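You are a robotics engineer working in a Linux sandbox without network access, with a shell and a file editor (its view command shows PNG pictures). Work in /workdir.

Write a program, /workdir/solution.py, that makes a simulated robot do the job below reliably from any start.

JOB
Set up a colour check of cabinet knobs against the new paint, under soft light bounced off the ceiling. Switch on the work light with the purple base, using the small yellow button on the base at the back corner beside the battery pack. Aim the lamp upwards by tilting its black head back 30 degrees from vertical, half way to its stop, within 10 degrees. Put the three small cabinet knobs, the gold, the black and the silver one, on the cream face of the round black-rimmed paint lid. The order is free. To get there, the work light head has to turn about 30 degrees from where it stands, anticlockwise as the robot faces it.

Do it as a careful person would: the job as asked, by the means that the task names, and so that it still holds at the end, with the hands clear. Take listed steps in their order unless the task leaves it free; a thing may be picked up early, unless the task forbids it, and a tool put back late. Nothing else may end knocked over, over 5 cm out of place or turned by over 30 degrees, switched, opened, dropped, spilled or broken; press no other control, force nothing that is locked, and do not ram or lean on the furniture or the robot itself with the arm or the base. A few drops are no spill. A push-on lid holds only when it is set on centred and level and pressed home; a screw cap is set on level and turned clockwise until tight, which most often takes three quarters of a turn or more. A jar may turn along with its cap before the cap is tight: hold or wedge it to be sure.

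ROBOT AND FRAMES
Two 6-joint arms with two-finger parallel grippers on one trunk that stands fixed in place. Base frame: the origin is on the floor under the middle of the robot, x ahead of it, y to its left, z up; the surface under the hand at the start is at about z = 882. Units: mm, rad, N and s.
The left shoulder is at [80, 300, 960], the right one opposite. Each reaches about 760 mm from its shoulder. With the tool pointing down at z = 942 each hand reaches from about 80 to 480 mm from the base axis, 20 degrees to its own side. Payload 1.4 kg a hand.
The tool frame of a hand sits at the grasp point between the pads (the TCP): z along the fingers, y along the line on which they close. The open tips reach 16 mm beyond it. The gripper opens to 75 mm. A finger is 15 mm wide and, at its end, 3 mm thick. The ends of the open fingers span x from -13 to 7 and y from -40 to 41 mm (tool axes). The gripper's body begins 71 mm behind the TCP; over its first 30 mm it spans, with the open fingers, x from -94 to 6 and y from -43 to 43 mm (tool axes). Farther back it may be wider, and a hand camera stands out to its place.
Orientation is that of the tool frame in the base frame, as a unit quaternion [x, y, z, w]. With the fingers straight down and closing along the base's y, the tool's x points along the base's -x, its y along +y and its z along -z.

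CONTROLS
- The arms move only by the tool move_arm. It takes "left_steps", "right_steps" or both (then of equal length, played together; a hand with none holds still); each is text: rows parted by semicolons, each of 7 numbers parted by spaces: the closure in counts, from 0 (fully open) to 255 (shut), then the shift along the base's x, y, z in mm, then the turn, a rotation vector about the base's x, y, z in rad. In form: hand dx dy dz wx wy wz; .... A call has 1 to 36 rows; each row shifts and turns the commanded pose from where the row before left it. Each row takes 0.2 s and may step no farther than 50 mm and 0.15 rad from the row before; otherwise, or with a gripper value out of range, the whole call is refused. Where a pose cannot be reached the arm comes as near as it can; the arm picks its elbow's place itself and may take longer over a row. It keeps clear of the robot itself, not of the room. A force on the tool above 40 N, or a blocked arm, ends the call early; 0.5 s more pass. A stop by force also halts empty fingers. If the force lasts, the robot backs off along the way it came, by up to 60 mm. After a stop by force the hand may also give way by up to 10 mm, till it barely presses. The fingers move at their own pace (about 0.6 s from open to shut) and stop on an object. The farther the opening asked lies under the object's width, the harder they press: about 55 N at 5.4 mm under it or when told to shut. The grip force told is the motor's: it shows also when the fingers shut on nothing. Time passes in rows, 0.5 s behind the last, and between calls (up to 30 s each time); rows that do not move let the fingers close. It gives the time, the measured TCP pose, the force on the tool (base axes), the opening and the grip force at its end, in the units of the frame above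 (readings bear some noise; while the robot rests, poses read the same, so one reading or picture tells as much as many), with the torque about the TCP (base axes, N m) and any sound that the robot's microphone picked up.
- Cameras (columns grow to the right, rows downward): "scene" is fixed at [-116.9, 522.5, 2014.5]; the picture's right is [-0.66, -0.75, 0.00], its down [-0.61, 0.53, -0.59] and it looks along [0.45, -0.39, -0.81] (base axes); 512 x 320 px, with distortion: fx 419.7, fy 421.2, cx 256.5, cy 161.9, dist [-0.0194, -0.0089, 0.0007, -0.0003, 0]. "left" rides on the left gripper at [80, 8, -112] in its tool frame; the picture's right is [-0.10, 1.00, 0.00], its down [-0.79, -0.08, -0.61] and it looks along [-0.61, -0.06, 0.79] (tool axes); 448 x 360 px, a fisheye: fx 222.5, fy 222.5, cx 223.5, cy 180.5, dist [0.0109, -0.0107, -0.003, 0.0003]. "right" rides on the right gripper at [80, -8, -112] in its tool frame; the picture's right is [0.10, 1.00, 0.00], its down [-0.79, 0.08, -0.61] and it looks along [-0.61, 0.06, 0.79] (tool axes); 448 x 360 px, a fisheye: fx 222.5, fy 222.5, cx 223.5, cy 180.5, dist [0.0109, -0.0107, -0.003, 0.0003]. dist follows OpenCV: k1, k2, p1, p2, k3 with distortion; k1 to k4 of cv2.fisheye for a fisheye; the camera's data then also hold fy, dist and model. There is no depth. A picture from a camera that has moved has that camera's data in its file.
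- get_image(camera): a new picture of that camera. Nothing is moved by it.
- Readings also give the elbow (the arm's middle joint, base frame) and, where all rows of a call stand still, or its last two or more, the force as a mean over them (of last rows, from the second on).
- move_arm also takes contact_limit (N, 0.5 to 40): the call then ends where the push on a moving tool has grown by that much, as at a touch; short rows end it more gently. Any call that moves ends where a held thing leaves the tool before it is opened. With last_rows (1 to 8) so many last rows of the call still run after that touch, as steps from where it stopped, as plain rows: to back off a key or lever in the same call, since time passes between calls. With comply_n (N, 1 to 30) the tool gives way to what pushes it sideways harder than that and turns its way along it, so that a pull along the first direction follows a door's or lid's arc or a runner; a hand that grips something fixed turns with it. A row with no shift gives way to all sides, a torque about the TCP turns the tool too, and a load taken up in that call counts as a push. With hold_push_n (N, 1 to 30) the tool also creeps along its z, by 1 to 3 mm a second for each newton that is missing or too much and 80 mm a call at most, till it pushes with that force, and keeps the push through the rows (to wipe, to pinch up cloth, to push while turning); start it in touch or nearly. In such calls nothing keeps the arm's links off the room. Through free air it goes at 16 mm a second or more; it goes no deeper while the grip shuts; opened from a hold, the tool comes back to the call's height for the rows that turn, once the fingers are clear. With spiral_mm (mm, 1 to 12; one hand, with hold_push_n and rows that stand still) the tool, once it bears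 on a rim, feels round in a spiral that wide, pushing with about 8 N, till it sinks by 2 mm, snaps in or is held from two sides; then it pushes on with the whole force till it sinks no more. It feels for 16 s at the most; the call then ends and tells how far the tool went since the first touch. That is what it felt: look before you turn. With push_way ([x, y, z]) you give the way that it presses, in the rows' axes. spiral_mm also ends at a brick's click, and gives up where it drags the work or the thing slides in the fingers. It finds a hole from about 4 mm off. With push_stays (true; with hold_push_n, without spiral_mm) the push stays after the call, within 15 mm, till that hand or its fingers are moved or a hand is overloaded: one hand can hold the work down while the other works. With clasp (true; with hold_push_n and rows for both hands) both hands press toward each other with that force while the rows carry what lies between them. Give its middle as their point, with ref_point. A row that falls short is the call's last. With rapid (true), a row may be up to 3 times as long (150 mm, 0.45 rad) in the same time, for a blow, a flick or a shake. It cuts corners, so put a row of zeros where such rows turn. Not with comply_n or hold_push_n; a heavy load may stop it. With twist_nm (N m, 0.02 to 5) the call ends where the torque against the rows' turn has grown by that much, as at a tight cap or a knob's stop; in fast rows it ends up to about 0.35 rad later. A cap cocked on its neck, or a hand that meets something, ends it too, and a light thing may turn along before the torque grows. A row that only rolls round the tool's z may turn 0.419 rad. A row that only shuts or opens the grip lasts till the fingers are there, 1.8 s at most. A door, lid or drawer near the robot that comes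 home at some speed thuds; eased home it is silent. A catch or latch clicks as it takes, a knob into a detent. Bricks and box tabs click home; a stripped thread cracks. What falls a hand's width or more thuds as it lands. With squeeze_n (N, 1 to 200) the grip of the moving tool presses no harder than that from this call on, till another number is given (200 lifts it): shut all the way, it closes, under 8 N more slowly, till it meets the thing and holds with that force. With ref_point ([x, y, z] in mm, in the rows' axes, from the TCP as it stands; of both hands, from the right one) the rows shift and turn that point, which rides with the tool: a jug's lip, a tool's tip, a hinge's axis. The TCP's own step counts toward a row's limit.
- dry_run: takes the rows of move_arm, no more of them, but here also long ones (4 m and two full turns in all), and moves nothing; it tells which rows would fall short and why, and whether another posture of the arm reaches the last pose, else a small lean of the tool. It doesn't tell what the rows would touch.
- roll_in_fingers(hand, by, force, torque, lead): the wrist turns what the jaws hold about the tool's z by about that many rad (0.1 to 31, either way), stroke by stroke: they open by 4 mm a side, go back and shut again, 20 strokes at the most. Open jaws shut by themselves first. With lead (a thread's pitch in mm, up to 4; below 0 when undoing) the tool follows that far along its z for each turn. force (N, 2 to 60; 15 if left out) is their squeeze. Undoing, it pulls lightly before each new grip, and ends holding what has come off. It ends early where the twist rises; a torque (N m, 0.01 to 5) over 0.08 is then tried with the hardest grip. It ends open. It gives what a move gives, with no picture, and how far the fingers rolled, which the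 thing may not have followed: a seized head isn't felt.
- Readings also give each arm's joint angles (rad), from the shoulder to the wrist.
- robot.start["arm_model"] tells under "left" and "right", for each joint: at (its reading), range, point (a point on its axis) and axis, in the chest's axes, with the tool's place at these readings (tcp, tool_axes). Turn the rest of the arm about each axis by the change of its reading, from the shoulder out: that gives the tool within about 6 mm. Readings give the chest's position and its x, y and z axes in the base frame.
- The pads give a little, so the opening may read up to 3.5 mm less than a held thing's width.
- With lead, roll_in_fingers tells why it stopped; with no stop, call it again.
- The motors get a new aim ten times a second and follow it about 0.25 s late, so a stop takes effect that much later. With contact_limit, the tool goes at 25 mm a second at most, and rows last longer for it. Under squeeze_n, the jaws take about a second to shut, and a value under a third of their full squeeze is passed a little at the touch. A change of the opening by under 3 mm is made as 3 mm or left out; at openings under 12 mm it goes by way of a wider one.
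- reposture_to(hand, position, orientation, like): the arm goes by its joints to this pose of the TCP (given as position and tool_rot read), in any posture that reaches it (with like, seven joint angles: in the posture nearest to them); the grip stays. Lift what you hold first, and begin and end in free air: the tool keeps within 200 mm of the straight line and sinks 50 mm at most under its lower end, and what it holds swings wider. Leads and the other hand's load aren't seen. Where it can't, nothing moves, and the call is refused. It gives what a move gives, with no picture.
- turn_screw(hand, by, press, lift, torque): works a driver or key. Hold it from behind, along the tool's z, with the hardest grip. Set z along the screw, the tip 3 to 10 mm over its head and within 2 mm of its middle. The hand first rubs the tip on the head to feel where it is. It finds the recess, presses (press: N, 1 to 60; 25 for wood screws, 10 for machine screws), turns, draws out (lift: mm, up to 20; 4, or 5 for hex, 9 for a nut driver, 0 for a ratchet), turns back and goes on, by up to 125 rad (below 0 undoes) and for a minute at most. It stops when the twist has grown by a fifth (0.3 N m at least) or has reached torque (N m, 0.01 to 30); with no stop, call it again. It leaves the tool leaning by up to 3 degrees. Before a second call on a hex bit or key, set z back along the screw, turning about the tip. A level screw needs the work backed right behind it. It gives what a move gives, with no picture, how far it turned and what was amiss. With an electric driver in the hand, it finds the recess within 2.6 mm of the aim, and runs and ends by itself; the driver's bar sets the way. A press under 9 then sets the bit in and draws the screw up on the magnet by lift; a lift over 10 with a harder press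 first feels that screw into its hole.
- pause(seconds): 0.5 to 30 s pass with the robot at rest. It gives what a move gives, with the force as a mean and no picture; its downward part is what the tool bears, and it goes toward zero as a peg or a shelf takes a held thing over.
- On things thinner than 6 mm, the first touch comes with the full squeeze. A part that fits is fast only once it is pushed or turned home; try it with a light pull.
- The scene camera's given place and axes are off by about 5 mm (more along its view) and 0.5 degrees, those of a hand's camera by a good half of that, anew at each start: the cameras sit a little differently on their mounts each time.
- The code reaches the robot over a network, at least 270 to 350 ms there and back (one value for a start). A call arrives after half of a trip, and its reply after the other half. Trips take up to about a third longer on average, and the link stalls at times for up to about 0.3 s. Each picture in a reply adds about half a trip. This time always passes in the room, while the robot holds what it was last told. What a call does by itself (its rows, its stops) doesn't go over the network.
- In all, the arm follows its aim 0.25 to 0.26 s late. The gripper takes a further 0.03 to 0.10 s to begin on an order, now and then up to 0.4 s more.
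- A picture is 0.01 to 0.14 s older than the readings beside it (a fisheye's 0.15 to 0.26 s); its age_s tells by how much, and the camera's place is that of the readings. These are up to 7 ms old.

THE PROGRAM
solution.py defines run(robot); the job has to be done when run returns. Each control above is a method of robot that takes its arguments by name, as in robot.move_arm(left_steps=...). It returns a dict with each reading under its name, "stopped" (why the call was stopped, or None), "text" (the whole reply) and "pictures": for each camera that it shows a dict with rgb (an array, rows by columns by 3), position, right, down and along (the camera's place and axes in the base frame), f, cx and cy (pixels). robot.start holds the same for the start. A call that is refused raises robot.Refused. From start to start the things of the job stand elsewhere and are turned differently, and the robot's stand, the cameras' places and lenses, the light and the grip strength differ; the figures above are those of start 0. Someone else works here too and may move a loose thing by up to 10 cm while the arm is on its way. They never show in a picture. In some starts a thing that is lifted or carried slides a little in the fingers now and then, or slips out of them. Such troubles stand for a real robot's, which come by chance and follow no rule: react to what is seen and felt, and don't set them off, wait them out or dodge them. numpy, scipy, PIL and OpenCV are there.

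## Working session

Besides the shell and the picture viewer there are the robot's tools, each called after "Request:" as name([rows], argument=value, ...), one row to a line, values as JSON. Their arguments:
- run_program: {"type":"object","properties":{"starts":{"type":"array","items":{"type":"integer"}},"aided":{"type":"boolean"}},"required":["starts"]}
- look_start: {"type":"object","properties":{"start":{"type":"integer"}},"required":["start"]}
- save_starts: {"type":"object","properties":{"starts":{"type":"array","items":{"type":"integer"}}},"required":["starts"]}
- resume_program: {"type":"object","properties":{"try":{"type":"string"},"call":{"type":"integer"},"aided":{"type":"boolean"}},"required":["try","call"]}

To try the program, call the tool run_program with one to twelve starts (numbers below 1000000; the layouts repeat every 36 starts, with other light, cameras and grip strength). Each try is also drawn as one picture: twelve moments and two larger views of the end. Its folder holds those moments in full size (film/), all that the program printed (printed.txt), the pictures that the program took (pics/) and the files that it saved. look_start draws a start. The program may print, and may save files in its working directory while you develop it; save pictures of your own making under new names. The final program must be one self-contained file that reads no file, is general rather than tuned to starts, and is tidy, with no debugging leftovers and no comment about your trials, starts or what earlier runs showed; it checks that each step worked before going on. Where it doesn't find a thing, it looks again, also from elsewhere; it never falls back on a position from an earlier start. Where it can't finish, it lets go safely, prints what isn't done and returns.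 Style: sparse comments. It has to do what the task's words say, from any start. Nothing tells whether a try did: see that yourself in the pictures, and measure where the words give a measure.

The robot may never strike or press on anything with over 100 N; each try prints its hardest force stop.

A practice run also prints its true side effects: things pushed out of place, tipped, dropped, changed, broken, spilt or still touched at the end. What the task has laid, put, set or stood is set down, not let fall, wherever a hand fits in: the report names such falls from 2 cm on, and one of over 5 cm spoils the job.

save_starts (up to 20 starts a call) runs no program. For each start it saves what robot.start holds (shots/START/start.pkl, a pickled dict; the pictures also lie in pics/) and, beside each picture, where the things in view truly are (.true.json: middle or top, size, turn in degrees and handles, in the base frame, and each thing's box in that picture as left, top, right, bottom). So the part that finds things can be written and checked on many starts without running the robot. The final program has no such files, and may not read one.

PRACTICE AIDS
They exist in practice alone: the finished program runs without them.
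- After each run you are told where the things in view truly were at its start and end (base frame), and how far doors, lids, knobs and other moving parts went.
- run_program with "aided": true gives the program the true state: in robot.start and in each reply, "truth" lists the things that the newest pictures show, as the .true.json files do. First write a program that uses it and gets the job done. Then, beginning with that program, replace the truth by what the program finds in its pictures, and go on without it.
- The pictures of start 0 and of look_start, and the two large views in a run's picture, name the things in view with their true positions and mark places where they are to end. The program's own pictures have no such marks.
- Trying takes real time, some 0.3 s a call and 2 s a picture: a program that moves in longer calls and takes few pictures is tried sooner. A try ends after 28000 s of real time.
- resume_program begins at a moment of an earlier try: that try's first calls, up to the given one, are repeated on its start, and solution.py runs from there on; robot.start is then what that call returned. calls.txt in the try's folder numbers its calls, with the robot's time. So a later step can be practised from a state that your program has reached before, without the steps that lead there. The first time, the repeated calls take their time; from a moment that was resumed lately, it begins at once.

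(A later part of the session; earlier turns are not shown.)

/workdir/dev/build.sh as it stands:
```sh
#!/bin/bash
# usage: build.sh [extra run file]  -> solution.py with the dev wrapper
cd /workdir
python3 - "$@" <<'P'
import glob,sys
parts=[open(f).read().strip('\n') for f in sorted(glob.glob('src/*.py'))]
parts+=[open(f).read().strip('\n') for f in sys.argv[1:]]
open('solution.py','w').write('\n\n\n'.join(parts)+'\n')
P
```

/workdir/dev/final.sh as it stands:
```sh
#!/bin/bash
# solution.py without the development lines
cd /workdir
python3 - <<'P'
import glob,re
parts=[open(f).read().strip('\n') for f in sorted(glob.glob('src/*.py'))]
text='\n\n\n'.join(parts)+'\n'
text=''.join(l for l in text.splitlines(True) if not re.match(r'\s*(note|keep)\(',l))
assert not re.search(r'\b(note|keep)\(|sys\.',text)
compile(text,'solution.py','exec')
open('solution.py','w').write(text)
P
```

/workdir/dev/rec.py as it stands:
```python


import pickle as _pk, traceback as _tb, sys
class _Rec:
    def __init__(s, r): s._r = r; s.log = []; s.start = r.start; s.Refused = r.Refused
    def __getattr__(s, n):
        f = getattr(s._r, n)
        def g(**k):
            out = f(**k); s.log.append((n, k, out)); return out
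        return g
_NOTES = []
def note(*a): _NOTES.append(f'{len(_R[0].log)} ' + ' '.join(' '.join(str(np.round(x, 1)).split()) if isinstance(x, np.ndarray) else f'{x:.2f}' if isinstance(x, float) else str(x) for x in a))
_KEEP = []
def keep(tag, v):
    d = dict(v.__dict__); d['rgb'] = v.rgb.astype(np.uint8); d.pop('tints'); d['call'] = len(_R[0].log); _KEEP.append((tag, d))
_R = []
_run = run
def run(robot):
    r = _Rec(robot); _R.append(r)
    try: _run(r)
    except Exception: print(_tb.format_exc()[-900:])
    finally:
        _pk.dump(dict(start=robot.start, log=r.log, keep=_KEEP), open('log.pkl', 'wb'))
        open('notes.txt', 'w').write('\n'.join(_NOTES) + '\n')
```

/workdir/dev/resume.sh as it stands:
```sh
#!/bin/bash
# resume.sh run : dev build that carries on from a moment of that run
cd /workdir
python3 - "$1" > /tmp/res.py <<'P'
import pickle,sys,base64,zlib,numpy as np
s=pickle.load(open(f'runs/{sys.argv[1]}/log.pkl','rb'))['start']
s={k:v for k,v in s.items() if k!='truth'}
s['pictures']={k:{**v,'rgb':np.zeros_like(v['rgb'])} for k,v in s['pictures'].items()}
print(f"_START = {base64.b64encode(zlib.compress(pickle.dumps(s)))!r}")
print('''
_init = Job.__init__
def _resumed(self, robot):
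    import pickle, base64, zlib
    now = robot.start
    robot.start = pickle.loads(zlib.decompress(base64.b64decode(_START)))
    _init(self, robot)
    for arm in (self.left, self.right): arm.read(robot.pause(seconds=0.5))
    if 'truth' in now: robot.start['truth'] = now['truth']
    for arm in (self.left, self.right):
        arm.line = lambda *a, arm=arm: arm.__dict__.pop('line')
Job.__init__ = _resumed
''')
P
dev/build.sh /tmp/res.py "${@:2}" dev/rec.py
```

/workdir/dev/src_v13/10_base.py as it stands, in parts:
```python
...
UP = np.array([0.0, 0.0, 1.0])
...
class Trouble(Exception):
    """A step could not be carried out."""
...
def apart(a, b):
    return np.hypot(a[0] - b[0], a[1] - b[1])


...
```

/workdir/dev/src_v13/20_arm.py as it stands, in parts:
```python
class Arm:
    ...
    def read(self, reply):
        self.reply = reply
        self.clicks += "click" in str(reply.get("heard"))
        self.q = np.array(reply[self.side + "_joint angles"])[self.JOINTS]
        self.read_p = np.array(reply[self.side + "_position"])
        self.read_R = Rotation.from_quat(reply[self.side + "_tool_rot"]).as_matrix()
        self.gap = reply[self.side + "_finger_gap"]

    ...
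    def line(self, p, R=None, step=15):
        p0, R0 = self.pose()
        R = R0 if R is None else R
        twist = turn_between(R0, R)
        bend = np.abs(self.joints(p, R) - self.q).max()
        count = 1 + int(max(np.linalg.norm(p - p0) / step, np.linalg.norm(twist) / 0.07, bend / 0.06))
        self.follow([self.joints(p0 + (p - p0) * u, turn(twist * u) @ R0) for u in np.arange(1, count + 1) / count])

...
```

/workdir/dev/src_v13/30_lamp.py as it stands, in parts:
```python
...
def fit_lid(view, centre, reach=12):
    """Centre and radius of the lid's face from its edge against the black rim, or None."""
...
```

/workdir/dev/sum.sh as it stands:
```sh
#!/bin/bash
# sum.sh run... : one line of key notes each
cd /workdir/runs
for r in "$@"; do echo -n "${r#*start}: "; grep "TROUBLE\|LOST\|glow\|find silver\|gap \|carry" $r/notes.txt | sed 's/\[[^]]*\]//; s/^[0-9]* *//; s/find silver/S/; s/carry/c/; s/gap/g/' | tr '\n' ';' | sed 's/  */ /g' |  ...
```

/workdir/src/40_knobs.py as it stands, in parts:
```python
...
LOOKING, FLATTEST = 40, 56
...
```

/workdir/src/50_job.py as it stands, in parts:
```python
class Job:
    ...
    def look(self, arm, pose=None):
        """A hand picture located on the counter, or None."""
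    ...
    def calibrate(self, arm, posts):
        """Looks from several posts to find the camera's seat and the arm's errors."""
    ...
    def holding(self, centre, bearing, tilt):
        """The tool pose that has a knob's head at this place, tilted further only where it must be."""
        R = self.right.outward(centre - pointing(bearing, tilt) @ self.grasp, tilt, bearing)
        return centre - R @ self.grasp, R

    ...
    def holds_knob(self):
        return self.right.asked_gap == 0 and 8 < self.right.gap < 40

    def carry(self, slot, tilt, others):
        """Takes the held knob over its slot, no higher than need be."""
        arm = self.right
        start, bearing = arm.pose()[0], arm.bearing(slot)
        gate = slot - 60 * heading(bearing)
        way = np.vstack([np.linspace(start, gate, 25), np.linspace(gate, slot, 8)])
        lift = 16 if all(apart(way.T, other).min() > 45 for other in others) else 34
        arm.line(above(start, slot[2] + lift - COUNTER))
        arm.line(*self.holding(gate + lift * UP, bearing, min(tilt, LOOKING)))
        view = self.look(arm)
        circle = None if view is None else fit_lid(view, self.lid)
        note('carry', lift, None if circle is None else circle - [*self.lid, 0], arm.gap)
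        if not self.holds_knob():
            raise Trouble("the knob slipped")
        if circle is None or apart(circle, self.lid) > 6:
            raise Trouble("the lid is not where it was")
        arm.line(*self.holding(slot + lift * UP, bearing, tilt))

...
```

View /workdir/view/a.png

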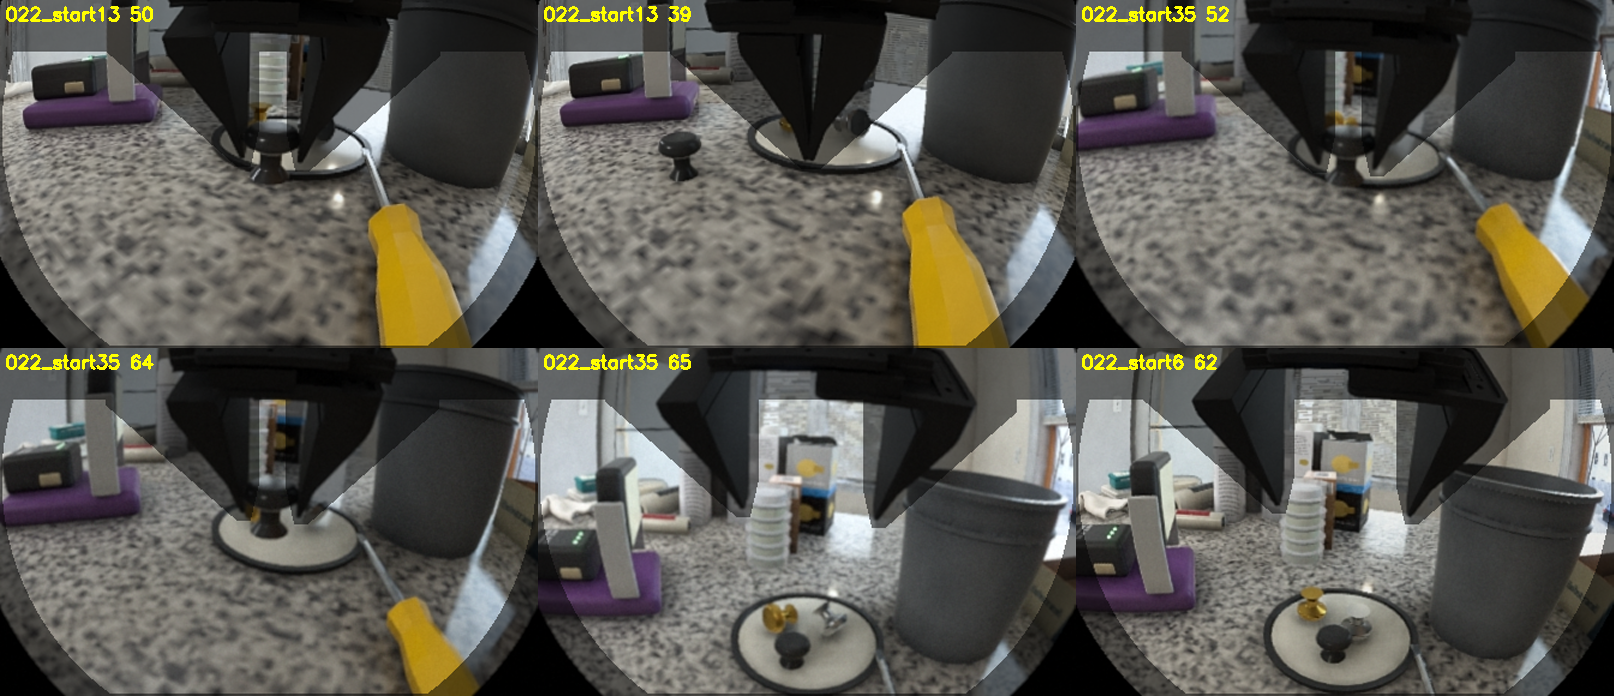

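```bash
cd /workdir; grep -h "carry" runs/018_start*/notes.txt runs/013_start*/notes.txt | awk '{printf "%s ", $3} NR%3==0 {printf "| "}'; echo; python3 - <<'P'
p='src/50_job.py'; s=open(p).read()
old=s[s.index("        arm.line(*self.holding(gate + lift * UP, bearing, min(tilt, LOOKING)))"):s.index("        if circle is None or apart(circle, self.lid) > 6:")]
new='''        for height in (lift, 50):
            arm.line(*self.holding(gate + height * UP, bearing, min(tilt, LOOKING)))
            view = self.look(arm)
            if not self.holds_knob():
                raise Trouble("the knob slipped")
            circle = None if view is None else fit_lid(view, self.lid)
            note('carry', height, None if circle is None else circle - [*self.lid, 0], arm.gap)
            if circle is not None:
                break
'''
s=s.replace(old,new)
open(p,'w').write(s)
P
sed -n '/def carry/,/def set_down/p' src/50_job.py; dev/resume.sh 013_start58
```

```text
16 16 16 | 16 16 16 | 16 16 16 | 16 16 16 | 16 16 16 | 16 16 16 | 16 16 16 | 16 16 16 | 16 16 16 | 16 16 16 | 16 16 16 | 16 16 16 | 16 16 16 | 16 16 16 | 16 16 16 | 16 16 16 | 16 16 16 | 16 16 16 | 16 16 16 | 16 16 16 | 16 16 16 | 16 16 16 | 16 16 16 | 16 16 
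    def carry(self, slot, tilt, others):
        """Takes the held knob over its slot, no higher than need be."""
        arm = self.right
        start, bearing = arm.pose()[0], arm.bearing(slot)
        gate = slot - 60 * heading(bearing)
        way = np.vstack([np.linspace(start, gate, 25), np.linspace(gate, slot, 8)])
        lift = 16 if all(apart(way.T, other).min() > 45 for other in others) else 34
        arm.line(above(start, slot[2] + lift - COUNTER))
        for height in (lift, 50):
            arm.line(*self.holding(gate + height * UP, bearing, min(tilt, LOOKING)))
            view = self.look(arm)
            if not self.holds_knob():
                raise Trouble("the knob slipped")
            circle = None if view is None else fit_lid(view, self.lid)
            note('carry', height, None if circle is None else circle - [*self.lid, 0], arm.gap)
            if circle is not None:
                break
        if circle is None or apart(circle, self.lid) > 6:
            raise Trouble("the lid is not where it was")
        arm.line(*self.holding(slot + lift * UP, bearing, tilt))

    def set_down(self, centre, bearing, tilt):
```

Request:
resume_program(try="013_start58", call=48)

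```text
start 58: the program ran to its end; ended at 513 s after 191 calls; force stops 0; side effects: none; picture: runs/023_start58/film.png
truly, at the start (base frame, mm): work light button middle [553.0, 262.0, 948.0], slid to -0.0 (shut 0.0, open 3.0); work light head middle [609.0, 141.0, 1030.0], turned to 0.0 degrees (shut 0.0, open 60.0); cabinet knob middle [507.0, 24.0, 929.0], turned 169.0 degrees; paint can lid middle [635.0, -72.0, 918.0], turned -90.0 degrees; cabinet knob middle [416.0, 68.0, 929.0], turned 72.0 degrees; cabinet knob middle [501.0, -70.0, 929.0], turned 21.0 degrees; dishwasher rinse button middle [388.0, -275.0, 755.0], slid to -0.0 (shut 0.0, open 3.0); dishwasher start button middle [388.0, -335.0, 755.0], slid to -0.0 (shut 0.0, open 3.0); dishwasher cancel button middle [388.0, -395.0, 755.0], slid to -0.0 (shut 0.0, open 3.0); flat screwdriver middle [529.0, -172.0, 929.0], turned 18.0 degrees; paint brush middle [498.0, -455.0, 959.0], turned -170.0 degrees; battery pack middle [545.0, 205.0, 968.0], turned 45.0 degrees; work light middle [570.0, 180.0, 980.0], turned 45.0 degrees; painting set box middle [555.0, -500.0, 949.0], turned -169.0 degrees; cardboard insert middle [555.0, -500.0, 935.0], turned -169.0 degrees; roller cover middle [502.0, -541.0, 982.0], turned -162.0 degrees
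truly, at the end (base frame, mm): work light button middle [553.0, 262.0, 948.0], slid to -0.0 (shut 0.0, open 3.0); work light head middle [610.0, 141.0, 1030.0], turned to 27.6 degrees (shut 0.0, open 60.0); cabinet knob middle [690.0, -77.0, 936.0], turned 152.0 degrees; paint can lid middle [695.0, -59.0, 918.0], turned -88.0 degrees; cabinet knob middle [648.0, -69.0, 936.0], turned 48.0 degrees; cabinet knob middle [669.0, -34.0, 936.0], turned 17.0 degrees; paint brush middle [498.0, -455.0, 959.0], turned -170.0 degrees; roller cover middle [502.0, -541.0, 982.0], turned -162.0 degrees; cardboard insert middle [555.0, -500.0, 935.0], turned -169.0 degrees; painting set box middle [555.0, -500.0, 949.0], turned -169.0 degrees; plaster flake middle [287.0, -702.0, 916.0], turned -40.0 degrees; flat screwdriver middle [529.0, -172.0, 929.0], turned 18.0 degrees; dishwasher start button middle [388.0, -335.0, 755.0], slid to -0.0 (shut 0.0, open 3.0); crumpled shrink wrap middle [410.0, -716.0, 929.0], its own corners [[324.0, -655.0, 921.0], [352.0, -790.0, 923.0], [479.0, -769.0, 917.0], [462.0, -651.0, 915.0]], 47% lying open; dishwasher rinse button middle [388.0, -275.0, 755.0], slid to -0.0 (shut 0.0, open 3.0)
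truly, parts that move: work light button slides from 0 (shut) to 3 (open) mm: -0 at the start, -0 to 1.4 on the way, -0 at the end; work light head turns from 0 (shut) to 60 (open) degrees: 0 at the start, 0 to 27.6 on the way, 27.6 at the end; dishwasher rinse button slides from 0 (shut) to 3 (open) mm: -0 at the start, -0 to -0 on the way, -0 at the end; dishwasher start button slides from 0 (shut) to 3 (open) mm: -0 at the start, -0 to -0 on the way, -0 at the end; dishwasher cancel button slides from 0 (shut) to 3 (open) mm: -0 at the start, -0 to -0 on the way, -0 at the end; peninsula top drawer slides from 0 (shut) to 400 (open) mm: 0 at the start, 0 to 0 on the way, 0 at the end
```

```bash
cd /workdir; W=900 dev/sum.sh 023_start58; dev/final.sh; python3 -m pycodestyle --max-line-length=120 solution.py 2>&1 | head -5; awk 'length>120' solution.py; wc solution.py; sed -n '/^class Job/,$p' solution.py | sed -n '1,215p'
```

```text
58: S 4 0.72;S 1 0.85;S 1 0.70;g 28.80;c 16 28.80;S 1 0.30;g 28.80;c 16 28.80;S 1 0.29;g 29.10;c 16 29.10;S 1 0.36;glow 0.41 0;glow 1.06 1;

python3.13: No module named pycodestyle
 1122  6435 51394 solution.py
class Job:
    def __init__(self, robot):
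        self.robot = robot
        self.left, self.right = Arm(robot, "left"), Arm(robot, "right")
        self.pattern = self.lid = self.lamp = None
        # Where each knob was last and first; those not seen in the last survey; those that may have tipped.
        self.knobs, self.homes, self.unseen, self.fallen = {}, {}, list(KNOB_RINGS), set()
        self.first_views, self.grasp = [], GRASP

    def park(self, arm):
        arm.travel(*arm.post(55 if arm is self.left else -30, 240))

    def look(self, arm, pose=None):
        """A hand picture located on the counter, or None."""
        if pose is not None:
            arm.travel(*pose)
        view = arm.picture()
        located = arm.learn(view, self.pattern)
        return view if located else None

    def calibrate(self, arm, posts):
        """Looks from several posts to find the camera's seat and the arm's errors."""
        views = []
        for post in posts:
            arm.travel(*arm.post(*post))
            views.append(arm.picture())
        arm.find_fingers(views)
        views = [view for view in views if arm.learn(view, self.pattern)]
        if len(views) < 2:
            raise Trouble(f"the {arm.side} hand camera does not recognise the counter")
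        return views

    def prepare(self):
        for arm in (self.left, self.right):
            arm.line(arm.pose()[0] + [-10, 0, 110], pointing(0, 6))
            self.park(arm)
        scene = View(self.robot.get_image(camera="scene")["pictures"]["scene"])
        self.pattern = speckle(scene)[0]
        views = self.calibrate(self.right, [(-5, 345), (12, 440), (28, 345), (45, 345)])
        circles = [circle for circle in map(find_lid, views) if circle is not None]
        if circles:
            # The lid's known size sets the scale of the scene camera's map.
            circle = np.median(circles, axis=0)
            scene.p = above(circle, 0) + (scene.p - above(circle, 0)) * LID_FACE_RADIUS / circle[2]
            self.pattern = speckle(scene)[0]
            self.right.forget()
            views = [view for view in views if self.right.learn(view, self.pattern)]
        self.first_views = views
        circles = [circle for circle in map(find_lid, views) if circle is not None]
        if circles:
            self.lid = np.median(circles, axis=0)[:2]
            self.search(views)

    def wide_views(self):
        """Looks from one post after another."""
        arm = self.right
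        middle = 15 if self.lid is None else arm.bearing(self.lid)
        for swing, *rest in ((14, 400), (32, 345), (-6, 370), (6, 280, 200), (22, 440, 210), (48, 345), (-22, 345)):
            view = self.look(arm, arm.post(middle + swing, *rest))
            if view is not None:
                yield view

    def view_lid(self, aside=0):
        """Finds the lid anew and gives a view of it from close above."""
        arm = self.right
        for _ in range(4):
            circle = None
            if self.lid is not None:
                view = self.look(arm, arm.post(arm.bearing(self.lid) + aside, min(arm.radius(self.lid) - 55, 580), 155))
                circle = None if view is None else find_lid(view)
                if circle is not None and apart(circle, self.lid) < 20:
                    self.lid = circle[:2]
                    return view
            if circle is None:
                circle = next((c for c in map(find_lid, self.wide_views()) if c is not None), None)
            self.lid = None if circle is None else circle[:2]
        raise Trouble("the paint lid was not found")

    def sought(self):
        """The unseen knobs that should still stand upright."""
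        return [kind for kind in self.unseen if kind not in self.fallen]

    def mark(self, kind, centre):
        if centre is not None:
            self.knobs[kind] = centre
            self.homes.setdefault(kind, centre)
            self.unseen.remove(kind)

    def search(self, views):
        """Looks all over the counter for standing knobs."""
        for kind in self.sought():
            self.mark(kind, find_knob(views, kind, self.lid, self.right.base + 480 * heading(20), 340))

    def find_fallen(self, views, kind, reach):
        """A knob in any pose near its last place: a spot of its colour that was not there at first; or None."""
        grid = places(self.knobs[kind], reach, FALLEN_WAIST - 2, self.lid)
        score = knob_fit(views, kind, grid, True)
        score -= np.clip(knob_fit(self.first_views, kind, grid, True), 0, 1) * (apart(grid.T, self.homes[kind]) > 35)
        for other in set(self.knobs) - set(self.unseen):
            score[apart(grid.T, self.knobs[other]) < 24] = 0
        best = grid[score.argmax()]
        if score.max() < (0.32 if kind == "silver" else 0.45):
            return None
        centre, _ = climb(lambda p: knob_fit(views, kind, p[None], True)[0], best, [2, 2, 2 * (len(views) > 1)], 2)
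        return np.r_[centre[:2], best[2] + 2]

    def survey(self):
        """Finds the lid and the knobs anew: first where they should be, then anywhere."""
        placed = {kind: centre - [*self.lid, 0] for kind, centre in self.knobs.items() if self.on_lid(centre)}
        self.unseen = list(KNOB_RINGS)
        for aside in (0, 7):
            views = [self.view_lid(aside)]
            for kind in [kind for kind in placed if kind in self.unseen]:
                self.knobs[kind] = placed[kind] + [*self.lid, 0]
                if kind in self.sought():
                    self.mark(kind, find_knob(views, kind, self.lid, self.knobs[kind], 15, 0.4))
                if kind in self.unseen:
                    self.mark(kind, self.find_fallen(views, kind, 15))
            if not set(placed) & set(self.unseen):
                break
        posts = self.wide_views()
        while self.unseen and (view := next(posts, None)):
            views.append(view)
            latest = views[1:][-4:]
            for kind in self.sought():
                if kind in self.knobs:
                    self.mark(kind, find_knob(latest, kind, self.lid, self.knobs[kind], 10))
            if len(latest) >= 3:
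                self.search(latest)
        for kind in [kind for kind in self.unseen if kind in self.knobs]:
            self.mark(kind, self.find_fallen(views, kind, 250))
            if kind not in self.unseen:
                self.fallen.add(kind)

    def on_lid(self, centre):
        return apart(centre, self.lid) < LID_FACE_RADIUS - KNOB_FOOT

    def set_knobs(self):
        if self.unseen:
            self.survey()
        for _ in range(10):
            loose = [kind for kind in self.knobs if kind not in self.unseen and not self.on_lid(self.knobs[kind])]
            if not loose:
                break
            kind = min(loose, key=lambda kind: apart(self.knobs[kind], self.lid))
            try:
                self.fetch(kind)
            except Trouble as trouble:
                print(f"Looking again: {trouble}")
                if self.right.asked_gap == 0:
                    self.fallen.add(kind)
                    self.knobs[kind] = self.right.pose()[0]
                self.let_go()
            self.survey()
        left = [kind for kind in KNOB_RINGS if kind in self.unseen or not self.on_lid(self.knobs[kind])]
        if left:
            raise Trouble("not seen on the lid: " + ", ".join(left))

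    def choose_slot(self, others):
        """The next place on the lid, moved aside if another knob is too near it."""
        arm = self.right
        bearing = arm.bearing(self.lid)
        axes = turn(UP * np.radians(bearing))[:2, :2]
        # The farther off the lid is, the more the knobs keep to its near side.
        nearer = np.interp(arm.radius(self.lid), (605, 615, 655, 675), (0, 10, 10, 20))
        wanted = SLOTS[sum(map(self.on_lid, others))] - [nearer, 0]

        def centre(slot):
            return above(self.lid + axes @ slot, LID_FACE_HEIGHT + KNOB_WAIST)

        R = self.holding(centre(wanted), bearing, 40)[1]

        def merit(slot):
            return min(clearance(centre(slot), R, others), 8) - 0.2 * apart(slot, wanted)

        slots = wanted + np.array(list(itertools.product(range(-80, 81, 2), repeat=2)))
        return centre(max(slots[(np.hypot(*slots.T) < 41 + nearer / 2) & (slots[:, 1] > -20)], key=merit))

    def holding(self, centre, bearing, tilt):
        """The tool pose that has a knob's head at this place, tilted further only where it must be."""
        R = self.right.outward(centre - pointing(bearing, tilt) @ self.grasp, tilt, bearing)
        return centre - R @ self.grasp, R

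    def fetch(self, kind):
        arm, self.grasp = self.right, GRASP
        others = [centre for other, centre in self.knobs.items() if other != kind]
        slot = self.choose_slot(others) + (kind in self.fallen) * (FALLEN_WAIST - KNOB_WAIST) * UP
        # The knob keeps upright by being set down with the tilt that it was taken with.
        tilts = [self.holding(p, arm.bearing(p), 34)[1][2, 2] for p in (slot, self.knobs[kind])]
        tilt = round(np.degrees(np.arccos(-max(tilts))))
        if tilt > FLATTEST + 3:
            raise Trouble(f"the {kind} knob or the lid is out of reach")
        tilt = min(tilt, FLATTEST)
        home, bearing = self.pick(kind, tilt, others)
        try:
            self.carry(slot, tilt, others)
        except Trouble:
            arm.grip(0)
            if self.holds_knob():
                arm.line(*self.holding(above(home, arm.pose()[0][2] - COUNTER), bearing, tilt))
                self.set_down(home, bearing, tilt)
            raise
        self.knobs[kind] = slot
        self.set_down(slot, arm.bearing(slot), tilt)

    def pick(self, kind, tilt, others):
        arm, centre = self.right, self.knobs[kind]
        bearings = [arm.bearing(centre) + aside for aside in range(-45, 46, 5)]
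        bearing = max((b for b in bearings if arm.can(centre + 5 * UP, pointing(b, tilt))),
                      key=lambda b: min(clearance(centre, pointing(b, tilt), others), 12)
                      - 0.1 * abs(b - arm.bearing(centre)), default=arm.bearing(centre))
        arm.travel(*self.holding(centre + 85 * UP, bearing, min(tilt, LOOKING)))
        arm.grip(FALLEN_GAP if kind in self.fallen else KNOB_GAP)
        for height in (55, 32):
            arm.line(*self.holding(centre + height * UP, bearing, min(tilt, LOOKING)))
```

```bash
cd /workdir; python3 - <<'P'
p='src/50_job.py'; s=open(p).read()
s=s.replace("        self.first_views = views\n","")
s=s.replace("        views = self.calibrate(self.right, [(-5, 345), (12, 440), (28, 345), (45, 345)])\n","        self.first_views = views = self.calibrate(self.right, [(-5, 345), (12, 440), (28, 345), (45, 345)])\n")
open(p,'w').write(s)
P
dev/final.sh; python3 - <<'P'
import ast,builtins
src=open('/workdir/solution.py').read(); t=ast.parse(src)
# unused locals / undefined names
glob={n.name for n in t.body if isinstance(n,(ast.FunctionDef,ast.ClassDef))}
for n in t.body:
    if isinstance(n,ast.Assign): glob|={x.id for tt in n.targets for x in ast.walk(tt) if isinstance(x,ast.Name)}
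    if isinstance(n,(ast.Import,ast.ImportFrom)): glob|={a.asname or a.name for a in n.names}
loads=[x.id for x in ast.walk(t) if isinstance(x,ast.Name) and isinstance(x.ctx,ast.Load)]
print('unused globals',[g for g in glob if g not in loads])
attrs={x.attr for x in ast.walk(t) if isinstance(x,ast.Attribute) and isinstance(x.ctx,ast.Load)}
print('unused methods',[f.name for c in t.body if isinstance(c,ast.ClassDef) for f in c.body if isinstance(f,ast.FunctionDef) and f.name not in attrs and f.name!='__init__'])
print('unused attrs',{x.attr for x in ast.walk(t) if isinstance(x,ast.Attribute) and isinstance(x.ctx,ast.Store)}-attrs)
fs=[f for f in t.body if isinstance(f,ast.FunctionDef)]+[f for c in t.body if isinstance(c,ast.ClassDef) for f in c.body if isinstance(f,ast.FunctionDef)]
for f in fs:
    st={x.id for x in ast.walk(f) if isinstance(x,ast.Name) and isinstance(x.ctx,ast.Store)}|{a.arg for x in ast.walk(f) if isinstance(x,ast.arguments) for a in x.args+([x.kwarg] if x.kwarg else [])}|{x.name for x in ast.walk(f) if isinstance(x,(ast.ExceptHandler,ast.FunctionDef)) and x is not f and x.name}
    ld={x.id for x in ast.walk(f) if isinstance(x,ast.Name) and isinstance(x.ctx,ast.Load)}
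    u=st-ld-{'_','self'}; d=ld-st-glob-set(dir(builtins))
    if u or d: print(f.name,'unused',u,'undefined',d)
P
sed -n '/def holds_knob/,$p' solution.py | sed -n '25,200p'
```

```text
unused globals ['run']
unused methods []
unused attrs set()
        """Lowers the held knob till it stands, then lets go."""
        arm = self.right
        p, R = self.holding(centre, bearing, tilt)
        arm.approach(p, R, -UP, (11, 6))
        lag = 0.0
        for _ in range(16):
            before = arm.pose()[0]
            arm.nudge(np.r_[0.4 * (lag < 2) * (p - before)[:2], -2.5])
            now = arm.pose()[0]
            lag = max(0.0, lag + 2.5 - (before[2] - now[2]))
            if lag > (4 if now[2] < p[2] + 3 else 12) or now[2] < p[2] - 7:
                break
        self.let_go()

    def let_go(self):
        """Releases what the right hand holds, and opens it wide only when it is clear of things."""
        arm = self.right
        if arm.asked_gap == 0:
            arm.grip(KNOB_GAP)
        p, R = arm.pose()
        if p[2] < COUNTER + 70:
            bearing, tilt = np.degrees([np.arctan2(R[1, 2], R[0, 2]), np.arccos(-R[2, 2])])
            p = above(p, 75)
            arm.line(p, arm.outward(p, round(tilt), bearing))
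            arm.travel(*arm.post(arm.bearing(p), arm.radius(p) - 60, 155))
        arm.grip(OPEN)

    def find_lamp(self, arm, bearing):
        views = []
        for post in ((0, 400), (-18, 345), (18, 345), (0, 300, 230), (-36, 345), (36, 345)):
            view = self.look(arm, arm.post(bearing + post[0], *post[1:]))
            views += [] if view is None else [view]
            if len(views) > 1:
                self.lamp = Lamp.find(views[-3:])
                if self.lamp is not None:
                    return
        raise Trouble("the work light was not found")

    def head_hold(self, angle, tilt):
        """The tool pose that has the top of the head between the fingers, from along its hinge."""
        lamp = Lamp(*self.lamp.state[:3], angle)
        return lamp.head_point([0, -26, 31]), lamp.head_axes @ lamp.axes.T @ pointing(lamp.state[2] + 90, tilt)

    def aim_head(self):
        arm = self.right
        self.find_lamp(arm, 35 if self.lid is None else arm.bearing(self.lid) + 22)
        for _ in range(5):
            tilt = next((t for t in range(62, 82, 2) if all(arm.can(*self.head_hold(a, t)) for a in (0, 35))), 80)
            p, R = self.head_hold(0, tilt)
            back = p - 80 * R[:, 2]
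            arm.travel(back - 25 * R[:, 2], R)
            views = [self.look(arm)]
            arm.line(back, R)
            views = [view for view in views + [self.look(arm)] if view is not None]
            if not (views and self.lamp.fit(views)):
                self.find_lamp(arm, arm.bearing(p))
                continue
            angle = self.lamp.state[3]
            if -4 < angle - HEAD_GOAL < 7:
                return
            self.turn_head(max(angle, 0), tilt)
            arm.line(back - 25 * R[:, 2], R)
        raise Trouble(f"the head stands at about {self.lamp.state[3]:.0f} degrees")

    def turn_head(self, angle, tilt):
        arm = self.right
        p, R = self.head_hold(angle, tilt)
        arm.approach(p, R, R[:, 2], (70, 45, 20, 0))
        try:
            arm.grip(0)
            if 22 < arm.gap < 34:
                pivot, hinge, first = self.lamp.point(LAMP_PIVOT), -self.lamp.axes[:, 1], arm.pose()[1]
                for _ in range(3):
                    p, R = arm.pose()
                    rest = np.radians(HEAD_GOAL - angle) - turn_between(first, R) @ hinge
                    if abs(rest) < 0.025:
                        break
                    turns = [turn(hinge * a) for a in np.linspace(0, rest, 2 + int(abs(rest) / 0.04))[1:]]
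                    arm.follow([arm.joints(pivot + T @ (p - pivot), T @ R) for T in turns])
        finally:
            arm.grip(OPEN)
            p, R = arm.pose()
            arm.line(p - 70 * R[:, 2] + 10 * UP)

    def glow(self):
        """How bright the black head looks from in front, where a lit lamp's glare covers it."""
        arm, head = self.right, self.lamp.point(LAMP_PIVOT)
        arm.grip(0)
        p = arm.post(arm.bearing(self.lamp.state) - 28, 440, 210)[0]
        bearing = min(np.degrees(np.arctan2(head[1] - p[1], head[0] - p[0])) - 32, arm.bearing(p) + 40)
        arm.travel(p, arm.outward(p, bearing=bearing))
        view = arm.picture()
        arm.learn(view, self.pattern)
        levels = view.balanced().min(-1)[self.lamp.draw(view) == 4]
        if not len(levels):
            raise Trouble("the lamp's head is out of sight")
        return np.percentile(levels, 25)

    def switch_on(self):
        arm = self.left
        if self.lamp is None:
            self.find_lamp(self.right, 35)
        dark = self.glow()
        bearing = arm.bearing(self.lamp.point(LAMP_BUTTON))
        views = self.calibrate(arm, [(bearing + 25, 330), (bearing + 10, 420), (bearing + 5, 330), (bearing - 10, 330)])
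        found = self.lamp.fit(views)
        arm.clicks = 0
        for _ in range(5):
            if not found:
                self.find_lamp(arm, bearing + 10)
            try:
                self.press()
            except Trouble as trouble:
                print(f"Looking again: {trouble}")
            self.park(arm)
            arm.grip(OPEN)
            if self.glow() > 1.4 * dark:
                return
            if arm.clicks >= 3:
                break
            found = False
        raise Trouble("the work light was not seen to come on")

    def press(self):
        """Presses the button till it clicks, with shut fingers that lean away from the battery."""
        arm, lamp = self.left, self.lamp
        button = lamp.point(LAMP_BUTTON)
        for tilt in range(42, 64, 2):
            R = turn(-lamp.axes[:, 0] * np.radians(14)) @ pointing(lamp.state[2], tilt)
            tip = R @ [5, 0, 16] + lamp.axes @ [1.5, -1, 0]
            if arm.can(button - tip + 85 * UP, R):
                break
        arm.grip(0)
        arm.travel(button - tip + 85 * UP, R)
        try:
            for height in (65, 45):
                arm.line(button - tip + height * UP, R)
                view = self.look(arm)
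                button = None if view is None else lamp.find_button(view)
                if button is None:
                    raise Trouble("the button is not where it was")
            p, clicks = button - tip, arm.clicks
            arm.approach(p, R, -UP, (25, 13, 5))
            for _ in range(30):
                miss = p - arm.pose()[0]
                if arm.clicks > clicks or np.hypot(*miss[:2]) > 8 or miss[2] > 8:
                    break
                arm.nudge(np.r_[0.6 * miss[:2], -3.0])
        finally:
            arm.line(above(arm.pose()[0], LAMP_BUTTON[2] - tip[2] + 80), R)

    def clear_hands(self):
        for arm in (self.left, self.right):
            self.park(arm)
            arm.grip(OPEN)


def run(robot):
    job = Job(robot)
    steps = {"knobs onto the lid": job.set_knobs, "head tilted back": job.aim_head,
             "light on": job.switch_on, "hands clear": job.clear_hands}
    try:
        job.prepare()
    except Trouble as trouble:
        print(f"Nothing is done: {trouble}")
        return
    for name, step in steps.items():
        try:
            step()
        except Trouble as trouble:
            print(f"Not done, {name}: {trouble}")
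```

```bash
cd /workdir; cp solution.py dev/final_v1.py; md5sum solution.py
```

```text
24552b7fae56f448dc2aae0a11e602bf  solution.py
```

Request:
run_program(starts=[79,80,81,82,83,84,85,86,87,88,89,90])

```text
start 79: the program ran to its end; ended at 400 s after 186 calls; force stops 0; side effects: none; picture: runs/024_start79/film.png
truly, at the start (base frame, mm): work light button middle [553.0, 112.0, 948.0], slid to -0.0 (shut 0.0, open 3.0); work light head middle [609.0, -9.0, 1030.0], turned to 0.0 degrees (shut 0.0, open 60.0); cabinet knob middle [471.0, -189.0, 929.0], turned -172.0 degrees; paint can lid middle [635.0, -222.0, 918.0], turned -90.0 degrees; cabinet knob middle [406.0, -154.0, 929.0], turned 11.0 degrees; cabinet knob middle [454.0, -242.0, 929.0], turned 58.0 degrees; flat screwdriver middle [529.0, -322.0, 929.0], turned 18.0 degrees; dishwasher rinse button middle [388.0, -425.0, 755.0], slid to -0.0 (shut 0.0, open 3.0); dishwasher start button middle [388.0, -485.0, 755.0], slid to -0.0 (shut 0.0, open 3.0); dishwasher cancel button middle [388.0, -545.0, 755.0], slid to -0.0 (shut 0.0, open 3.0); terry rag middle [540.0, 464.0, 927.0], its own corners [[456.0, 501.0, 922.0], [426.0, 458.0, 925.0], [596.0, 460.0, 933.0], [644.0, 513.0, 919.0]], 35% lying open; peninsula top drawer middle [605.0, 276.0, 774.0], slid to 0.0 (shut 0.0, open 400.0); battery pack middle [545.0, 55.0, 968.0], turned 45.0 degrees; paint brush middle [498.0, -605.0, 959.0], turned -170.0 degrees; work light middle [570.0, 30.0, 980.0], turned 45.0 degrees; small terry rag middle [690.0, 401.0, 929.0], its own corners [[719.0, 498.0, 921.0], [686.0, 490.0, 933.0], [666.0, 315.0, 925.0], [719.0, 301.0, 918.0]], 33% lying open
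truly, at the end (base frame, mm): work light button middle [553.0, 112.0, 948.0], slid to -0.0 (shut 0.0, open 3.0); work light head middle [609.0, -9.0, 1030.0], turned to 28.8 degrees (shut 0.0, open 60.0); cabinet knob middle [640.0, -188.0, 936.0], turned 164.0 degrees; paint can lid middle [635.0, -222.0, 918.0], turned -90.0 degrees; cabinet knob middle [607.0, -218.0, 936.0], turned -2.0 degrees; cabinet knob middle [645.0, -237.0, 936.0], turned 56.0 degrees; flat screwdriver middle [529.0, -322.0, 929.0], turned 18.0 degrees; paint brush middle [498.0, -605.0, 959.0], turned -170.0 degrees; roller cover middle [502.0, -691.0, 982.0], turned -162.0 degrees; terry rag middle [540.0, 464.0, 927.0], its own corners [[456.0, 501.0, 922.0], [426.0, 458.0, 925.0], [596.0, 460.0, 933.0], [644.0, 513.0, 919.0]], 35% lying open; cardboard insert middle [555.0, -650.0, 935.0], turned -169.0 degrees; painting set box middle [555.0, -650.0, 949.0], turned -169.0 degrees; paint pail middle [695.0, -375.0, 998.0], turned -90.0 degrees
truly, parts that move: work light button slides from 0 (shut) to 3 (open) mm: -0 at the start, -0 to 1.3 on the way, -0 at the end; work light head turns from 0 (shut) to 60 (open) degrees: 0 at the start, 0 to 28.8 on the way, 28.8 at the end; dishwasher rinse button slides from 0 (shut) to 3 (open) mm: -0 at the start, -0 to -0 on the way, -0 at the end; dishwasher start button slides from 0 (shut) to 3 (open) mm: -0 at the start, -0 to -0 on the way, -0 at the end; dishwasher cancel button slides from 0 (shut) to 3 (open) mm: -0 at the start, -0 to -0 on the way, -0 at the end; peninsula top drawer slides from 0 (shut) to 400 (open) mm: 0 at the start, 0 to 0 on the way, 0 at the end; dishwasher door turns from 0 (shut) to 88 (open) degrees: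 -0 at the start, -0 to -0 on the way, -0 at the end

start 80: the program ran to its end; ended at 408 s after 189 calls; force stops 0; side effects: none; picture: runs/024_start80/film.png
truly, at the start (base frame, mm): work light button middle [553.0, 212.0, 948.0], slid to -0.0 (shut 0.0, open 3.0); work light head middle [609.0, 91.0, 1030.0], turned to 0.0 degrees (shut 0.0, open 60.0); cabinet knob middle [466.0, -60.0, 929.0], turned -138.0 degrees; paint can lid middle [635.0, -122.0, 918.0], turned -90.0 degrees; cabinet knob middle [406.0, 94.0, 929.0], turned 93.0 degrees; cabinet knob middle [440.0, -121.0, 929.0], turned -127.0 degrees; dishwasher rinse button middle [388.0, -325.0, 755.0], slid to -0.0 (shut 0.0, open 3.0); dishwasher start button middle [388.0, -385.0, 755.0], slid to -0.0 (shut 0.0, open 3.0); flat screwdriver middle [529.0, -222.0, 929.0], turned 18.0 degrees; dishwasher cancel button middle [388.0, -445.0, 755.0], slid to -0.0 (shut 0.0, open 3.0); paint brush middle [498.0, -505.0, 959.0], turned -170.0 degrees; battery pack middle [545.0, 155.0, 968.0], turned 45.0 degrees; work light middle [570.0, 130.0, 980.0], turned 45.0 degrees; peninsula top drawer middle [605.0, 376.0, 774.0], slid to 0.0 (shut 0.0, open 400.0); painting set box middle [555.0, -550.0, 949.0], turned -169.0 degrees; cardboard insert middle [555.0, -550.0, 935.0], turned -169.0 degrees
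truly, at the end (base frame, mm): work light button middle [553.0, 212.0, 948.0], slid to -0.0 (shut 0.0, open 3.0); work light head middle [609.0, 91.0, 1030.0], turned to 29.1 degrees (shut 0.0, open 60.0); cabinet knob middle [629.0, -89.0, 936.0], turned -149.0 degrees; paint can lid middle [635.0, -122.0, 918.0], turned -90.0 degrees; cabinet knob middle [598.0, -124.0, 936.0], turned 63.0 degrees; cabinet knob middle [641.0, -137.0, 936.0], turned -136.0 degrees; paint brush middle [498.0, -505.0, 959.0], turned -170.0 degrees; roller cover middle [502.0, -591.0, 982.0], turned -162.0 degrees; flat screwdriver middle [529.0, -222.0, 929.0], turned 18.0 degrees; cardboard insert middle [555.0, -550.0, 935.0], turned -169.0 degrees; painting set box middle [555.0, -550.0, 949.0], turned -169.0 degrees; dishwasher cancel button middle [388.0, -445.0, 755.0], slid to -0.0 (shut 0.0, open 3.0); dishwasher start button middle [388.0, -385.0, 755.0], slid to -0.0 (shut 0.0, open 3.0); dishwasher rinse button middle [388.0, -325.0, 755.0], slid to -0.0 (shut 0.0, open 3.0); plaster flake middle [287.0, -752.0, 916.0], turned -40.0 degrees; terry rag middle [540.0, 564.0, 927.0], its own corners [[456.0, 601.0, 922.0], [426.0, 558.0, 925.0], [596.0, 560.0, 933.0], [644.0, 613.0, 919.0]], 35% lying open
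truly, parts that move: work light button slides from 0 (shut) to 3 (open) mm: -0 at the start, -0 to 1.4 on the way, -0 at the end; work light head turns from 0 (shut) to 60 (open) degrees: 0 at the start, 0 to 29.1 on the way, 29.1 at the end; dishwasher rinse button slides from 0 (shut) to 3 (open) mm: -0 at the start, -0 to -0 on the way, -0 at the end; dishwasher start button slides from 0 (shut) to 3 (open) mm: -0 at the start, -0 to -0 on the way, -0 at the end; dishwasher cancel button slides from 0 (shut) to 3 (open) mm: -0 at the start, -0 to -0 on the way, -0 at the end; peninsula top drawer slides from 0 (shut) to 400 (open) mm: 0 at the start, 0 to 0 on the way, 0 at the end

start 81: the program ran to its end; ended at 427 s after 202 calls; force stops 0; side effects: none; picture: runs/024_start81/film.png
truly, at the start (base frame, mm): work light button middle [553.0, 212.0, 948.0], slid to -0.0 (shut 0.0, open 3.0); work light head middle [609.0, 91.0, 1030.0], turned to 0.0 degrees (shut 0.0, open 60.0); cabinet knob middle [445.0, -89.0, 929.0], turned 48.0 degrees; paint can lid middle [635.0, -122.0, 918.0], turned -90.0 degrees; cabinet knob middle [415.0, 24.0, 929.0], turned -88.0 degrees; cabinet knob middle [398.0, -190.0, 929.0], turned -87.0 degrees; dishwasher rinse button middle [388.0, -325.0, 755.0], slid to -0.0 (shut 0.0, open 3.0); dishwasher start button middle [388.0, -385.0, 755.0], slid to -0.0 (shut 0.0, open 3.0); flat screwdriver middle [529.0, -222.0, 929.0], turned 18.0 degrees; dishwasher cancel button middle [388.0, -445.0, 755.0], slid to -0.0 (shut 0.0, open 3.0); paint brush middle [498.0, -505.0, 959.0], turned -170.0 degrees; battery pack middle [545.0, 155.0, 968.0], turned 45.0 degrees; work light middle [570.0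, 130.0, 980.0], turned 45.0 degrees; peninsula top drawer middle [605.0, 376.0, 774.0], slid to 0.0 (shut 0.0, open 400.0); painting set box middle [555.0, -550.0, 949.0], turned -169.0 degrees; cardboard insert middle [555.0, -550.0, 935.0], turned -169.0 degrees
truly, at the end (base frame, mm): work light button middle [554.0, 212.0, 948.0], slid to -0.0 (shut 0.0, open 3.0); work light head middle [609.0, 91.0, 1030.0], turned to 28.8 degrees (shut 0.0, open 60.0); cabinet knob middle [631.0, -90.0, 936.0], turned 38.0 degrees; paint can lid middle [635.0, -122.0, 918.0], turned -90.0 degrees; cabinet knob middle [600.0, -123.0, 936.0], turned -113.0 degrees; cabinet knob middle [639.0, -136.0, 936.0], turned -89.0 degrees; paint brush middle [498.0, -505.0, 959.0], turned -170.0 degrees; roller cover middle [502.0, -591.0, 982.0], turned -162.0 degrees; flat screwdriver middle [529.0, -222.0, 929.0], turned 18.0 degrees; cardboard insert middle [555.0, -550.0, 935.0], turned -169.0 degrees; painting set box middle [555.0, -550.0, 949.0], turned -169.0 degrees; dishwasher rinse button middle [388.0, -325.0, 755.0], slid to -0.0 (shut 0.0, open 3.0); plaster flake middle [287.0, -752.0, 916.0], turned -40.0 degrees; terry rag middle [540.0, 564.0, 927.0], its own corners [[456.0, 601.0, 922.0], [426.0, 558.0, 925.0], [596.0, 560.0, 933.0], [644.0, 613.0, 919.0]], 35% lying open; crumpled shrink wrap middle [410.0, -766.0, 929.0], its own corners [[324.0, -705.0, 921.0], [352.0, -840.0, 923.0], [479.0, -819.0, 917.0], [462.0, -701.0, 915.0]], 47% lying open
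truly, parts that move: work light button slides from 0 (shut) to 3 (open) mm: -0 at the start, -0 to 1.8 on the way, -0 at the end; work light head turns from 0 (shut) to 60 (open) degrees: 0 at the start, 0 to 28.8 on the way, 28.8 at the end; dishwasher rinse button slides from 0 (shut) to 3 (open) mm: -0 at the start, -0 to -0 on the way, -0 at the end; dishwasher start button slides from 0 (shut) to 3 (open) mm: -0 at the start, -0 to -0 on the way, -0 at the end; dishwasher cancel button slides from 0 (shut) to 3 (open) mm: -0 at the start, -0 to -0 on the way, -0 at the end; peninsula top drawer slides from 0 (shut) to 400 (open) mm: 0 at the start, 0 to 0 on the way, 0 at the end

start 82: the program ran to its end; ended at 402 s after 189 calls; force stops 0; side effects: none; picture: runs/024_start82/film.png
truly, at the start (base frame, mm): work light button middle [553.0, 212.0, 948.0], slid to -0.0 (shut 0.0, open 3.0); work light head middle [609.0, 91.0, 1030.0], turned to 0.0 degrees (shut 0.0, open 60.0); cabinet knob middle [510.0, -80.0, 929.0], turned -54.0 degrees; paint can lid middle [635.0, -122.0, 918.0], turned -90.0 degrees; cabinet knob middle [448.0, -42.0, 929.0], turned -31.0 degrees; cabinet knob middle [417.0, -111.0, 929.0], turned -79.0 degrees; dishwasher rinse button middle [388.0, -325.0, 755.0], slid to -0.0 (shut 0.0, open 3.0); dishwasher start button middle [388.0, -385.0, 755.0], slid to -0.0 (shut 0.0, open 3.0); flat screwdriver middle [529.0, -222.0, 929.0], turned 18.0 degrees; dishwasher cancel button middle [388.0, -445.0, 755.0], slid to -0.0 (shut 0.0, open 3.0); paint brush middle [498.0, -505.0, 959.0], turned -170.0 degrees; battery pack middle [545.0, 155.0, 968.0], turned 45.0 degrees; work light middle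 [570.0, 130.0, 980.0], turned 45.0 degrees; peninsula top drawer middle [605.0, 376.0, 774.0], slid to 0.0 (shut 0.0, open 400.0); terry rag middle [540.0, 564.0, 927.0], its own corners [[456.0, 601.0, 922.0], [426.0, 558.0, 925.0], [596.0, 560.0, 933.0], [644.0, 613.0, 919.0]], 35% lying open; painting set box middle [555.0, -550.0, 949.0], turned -169.0 degrees
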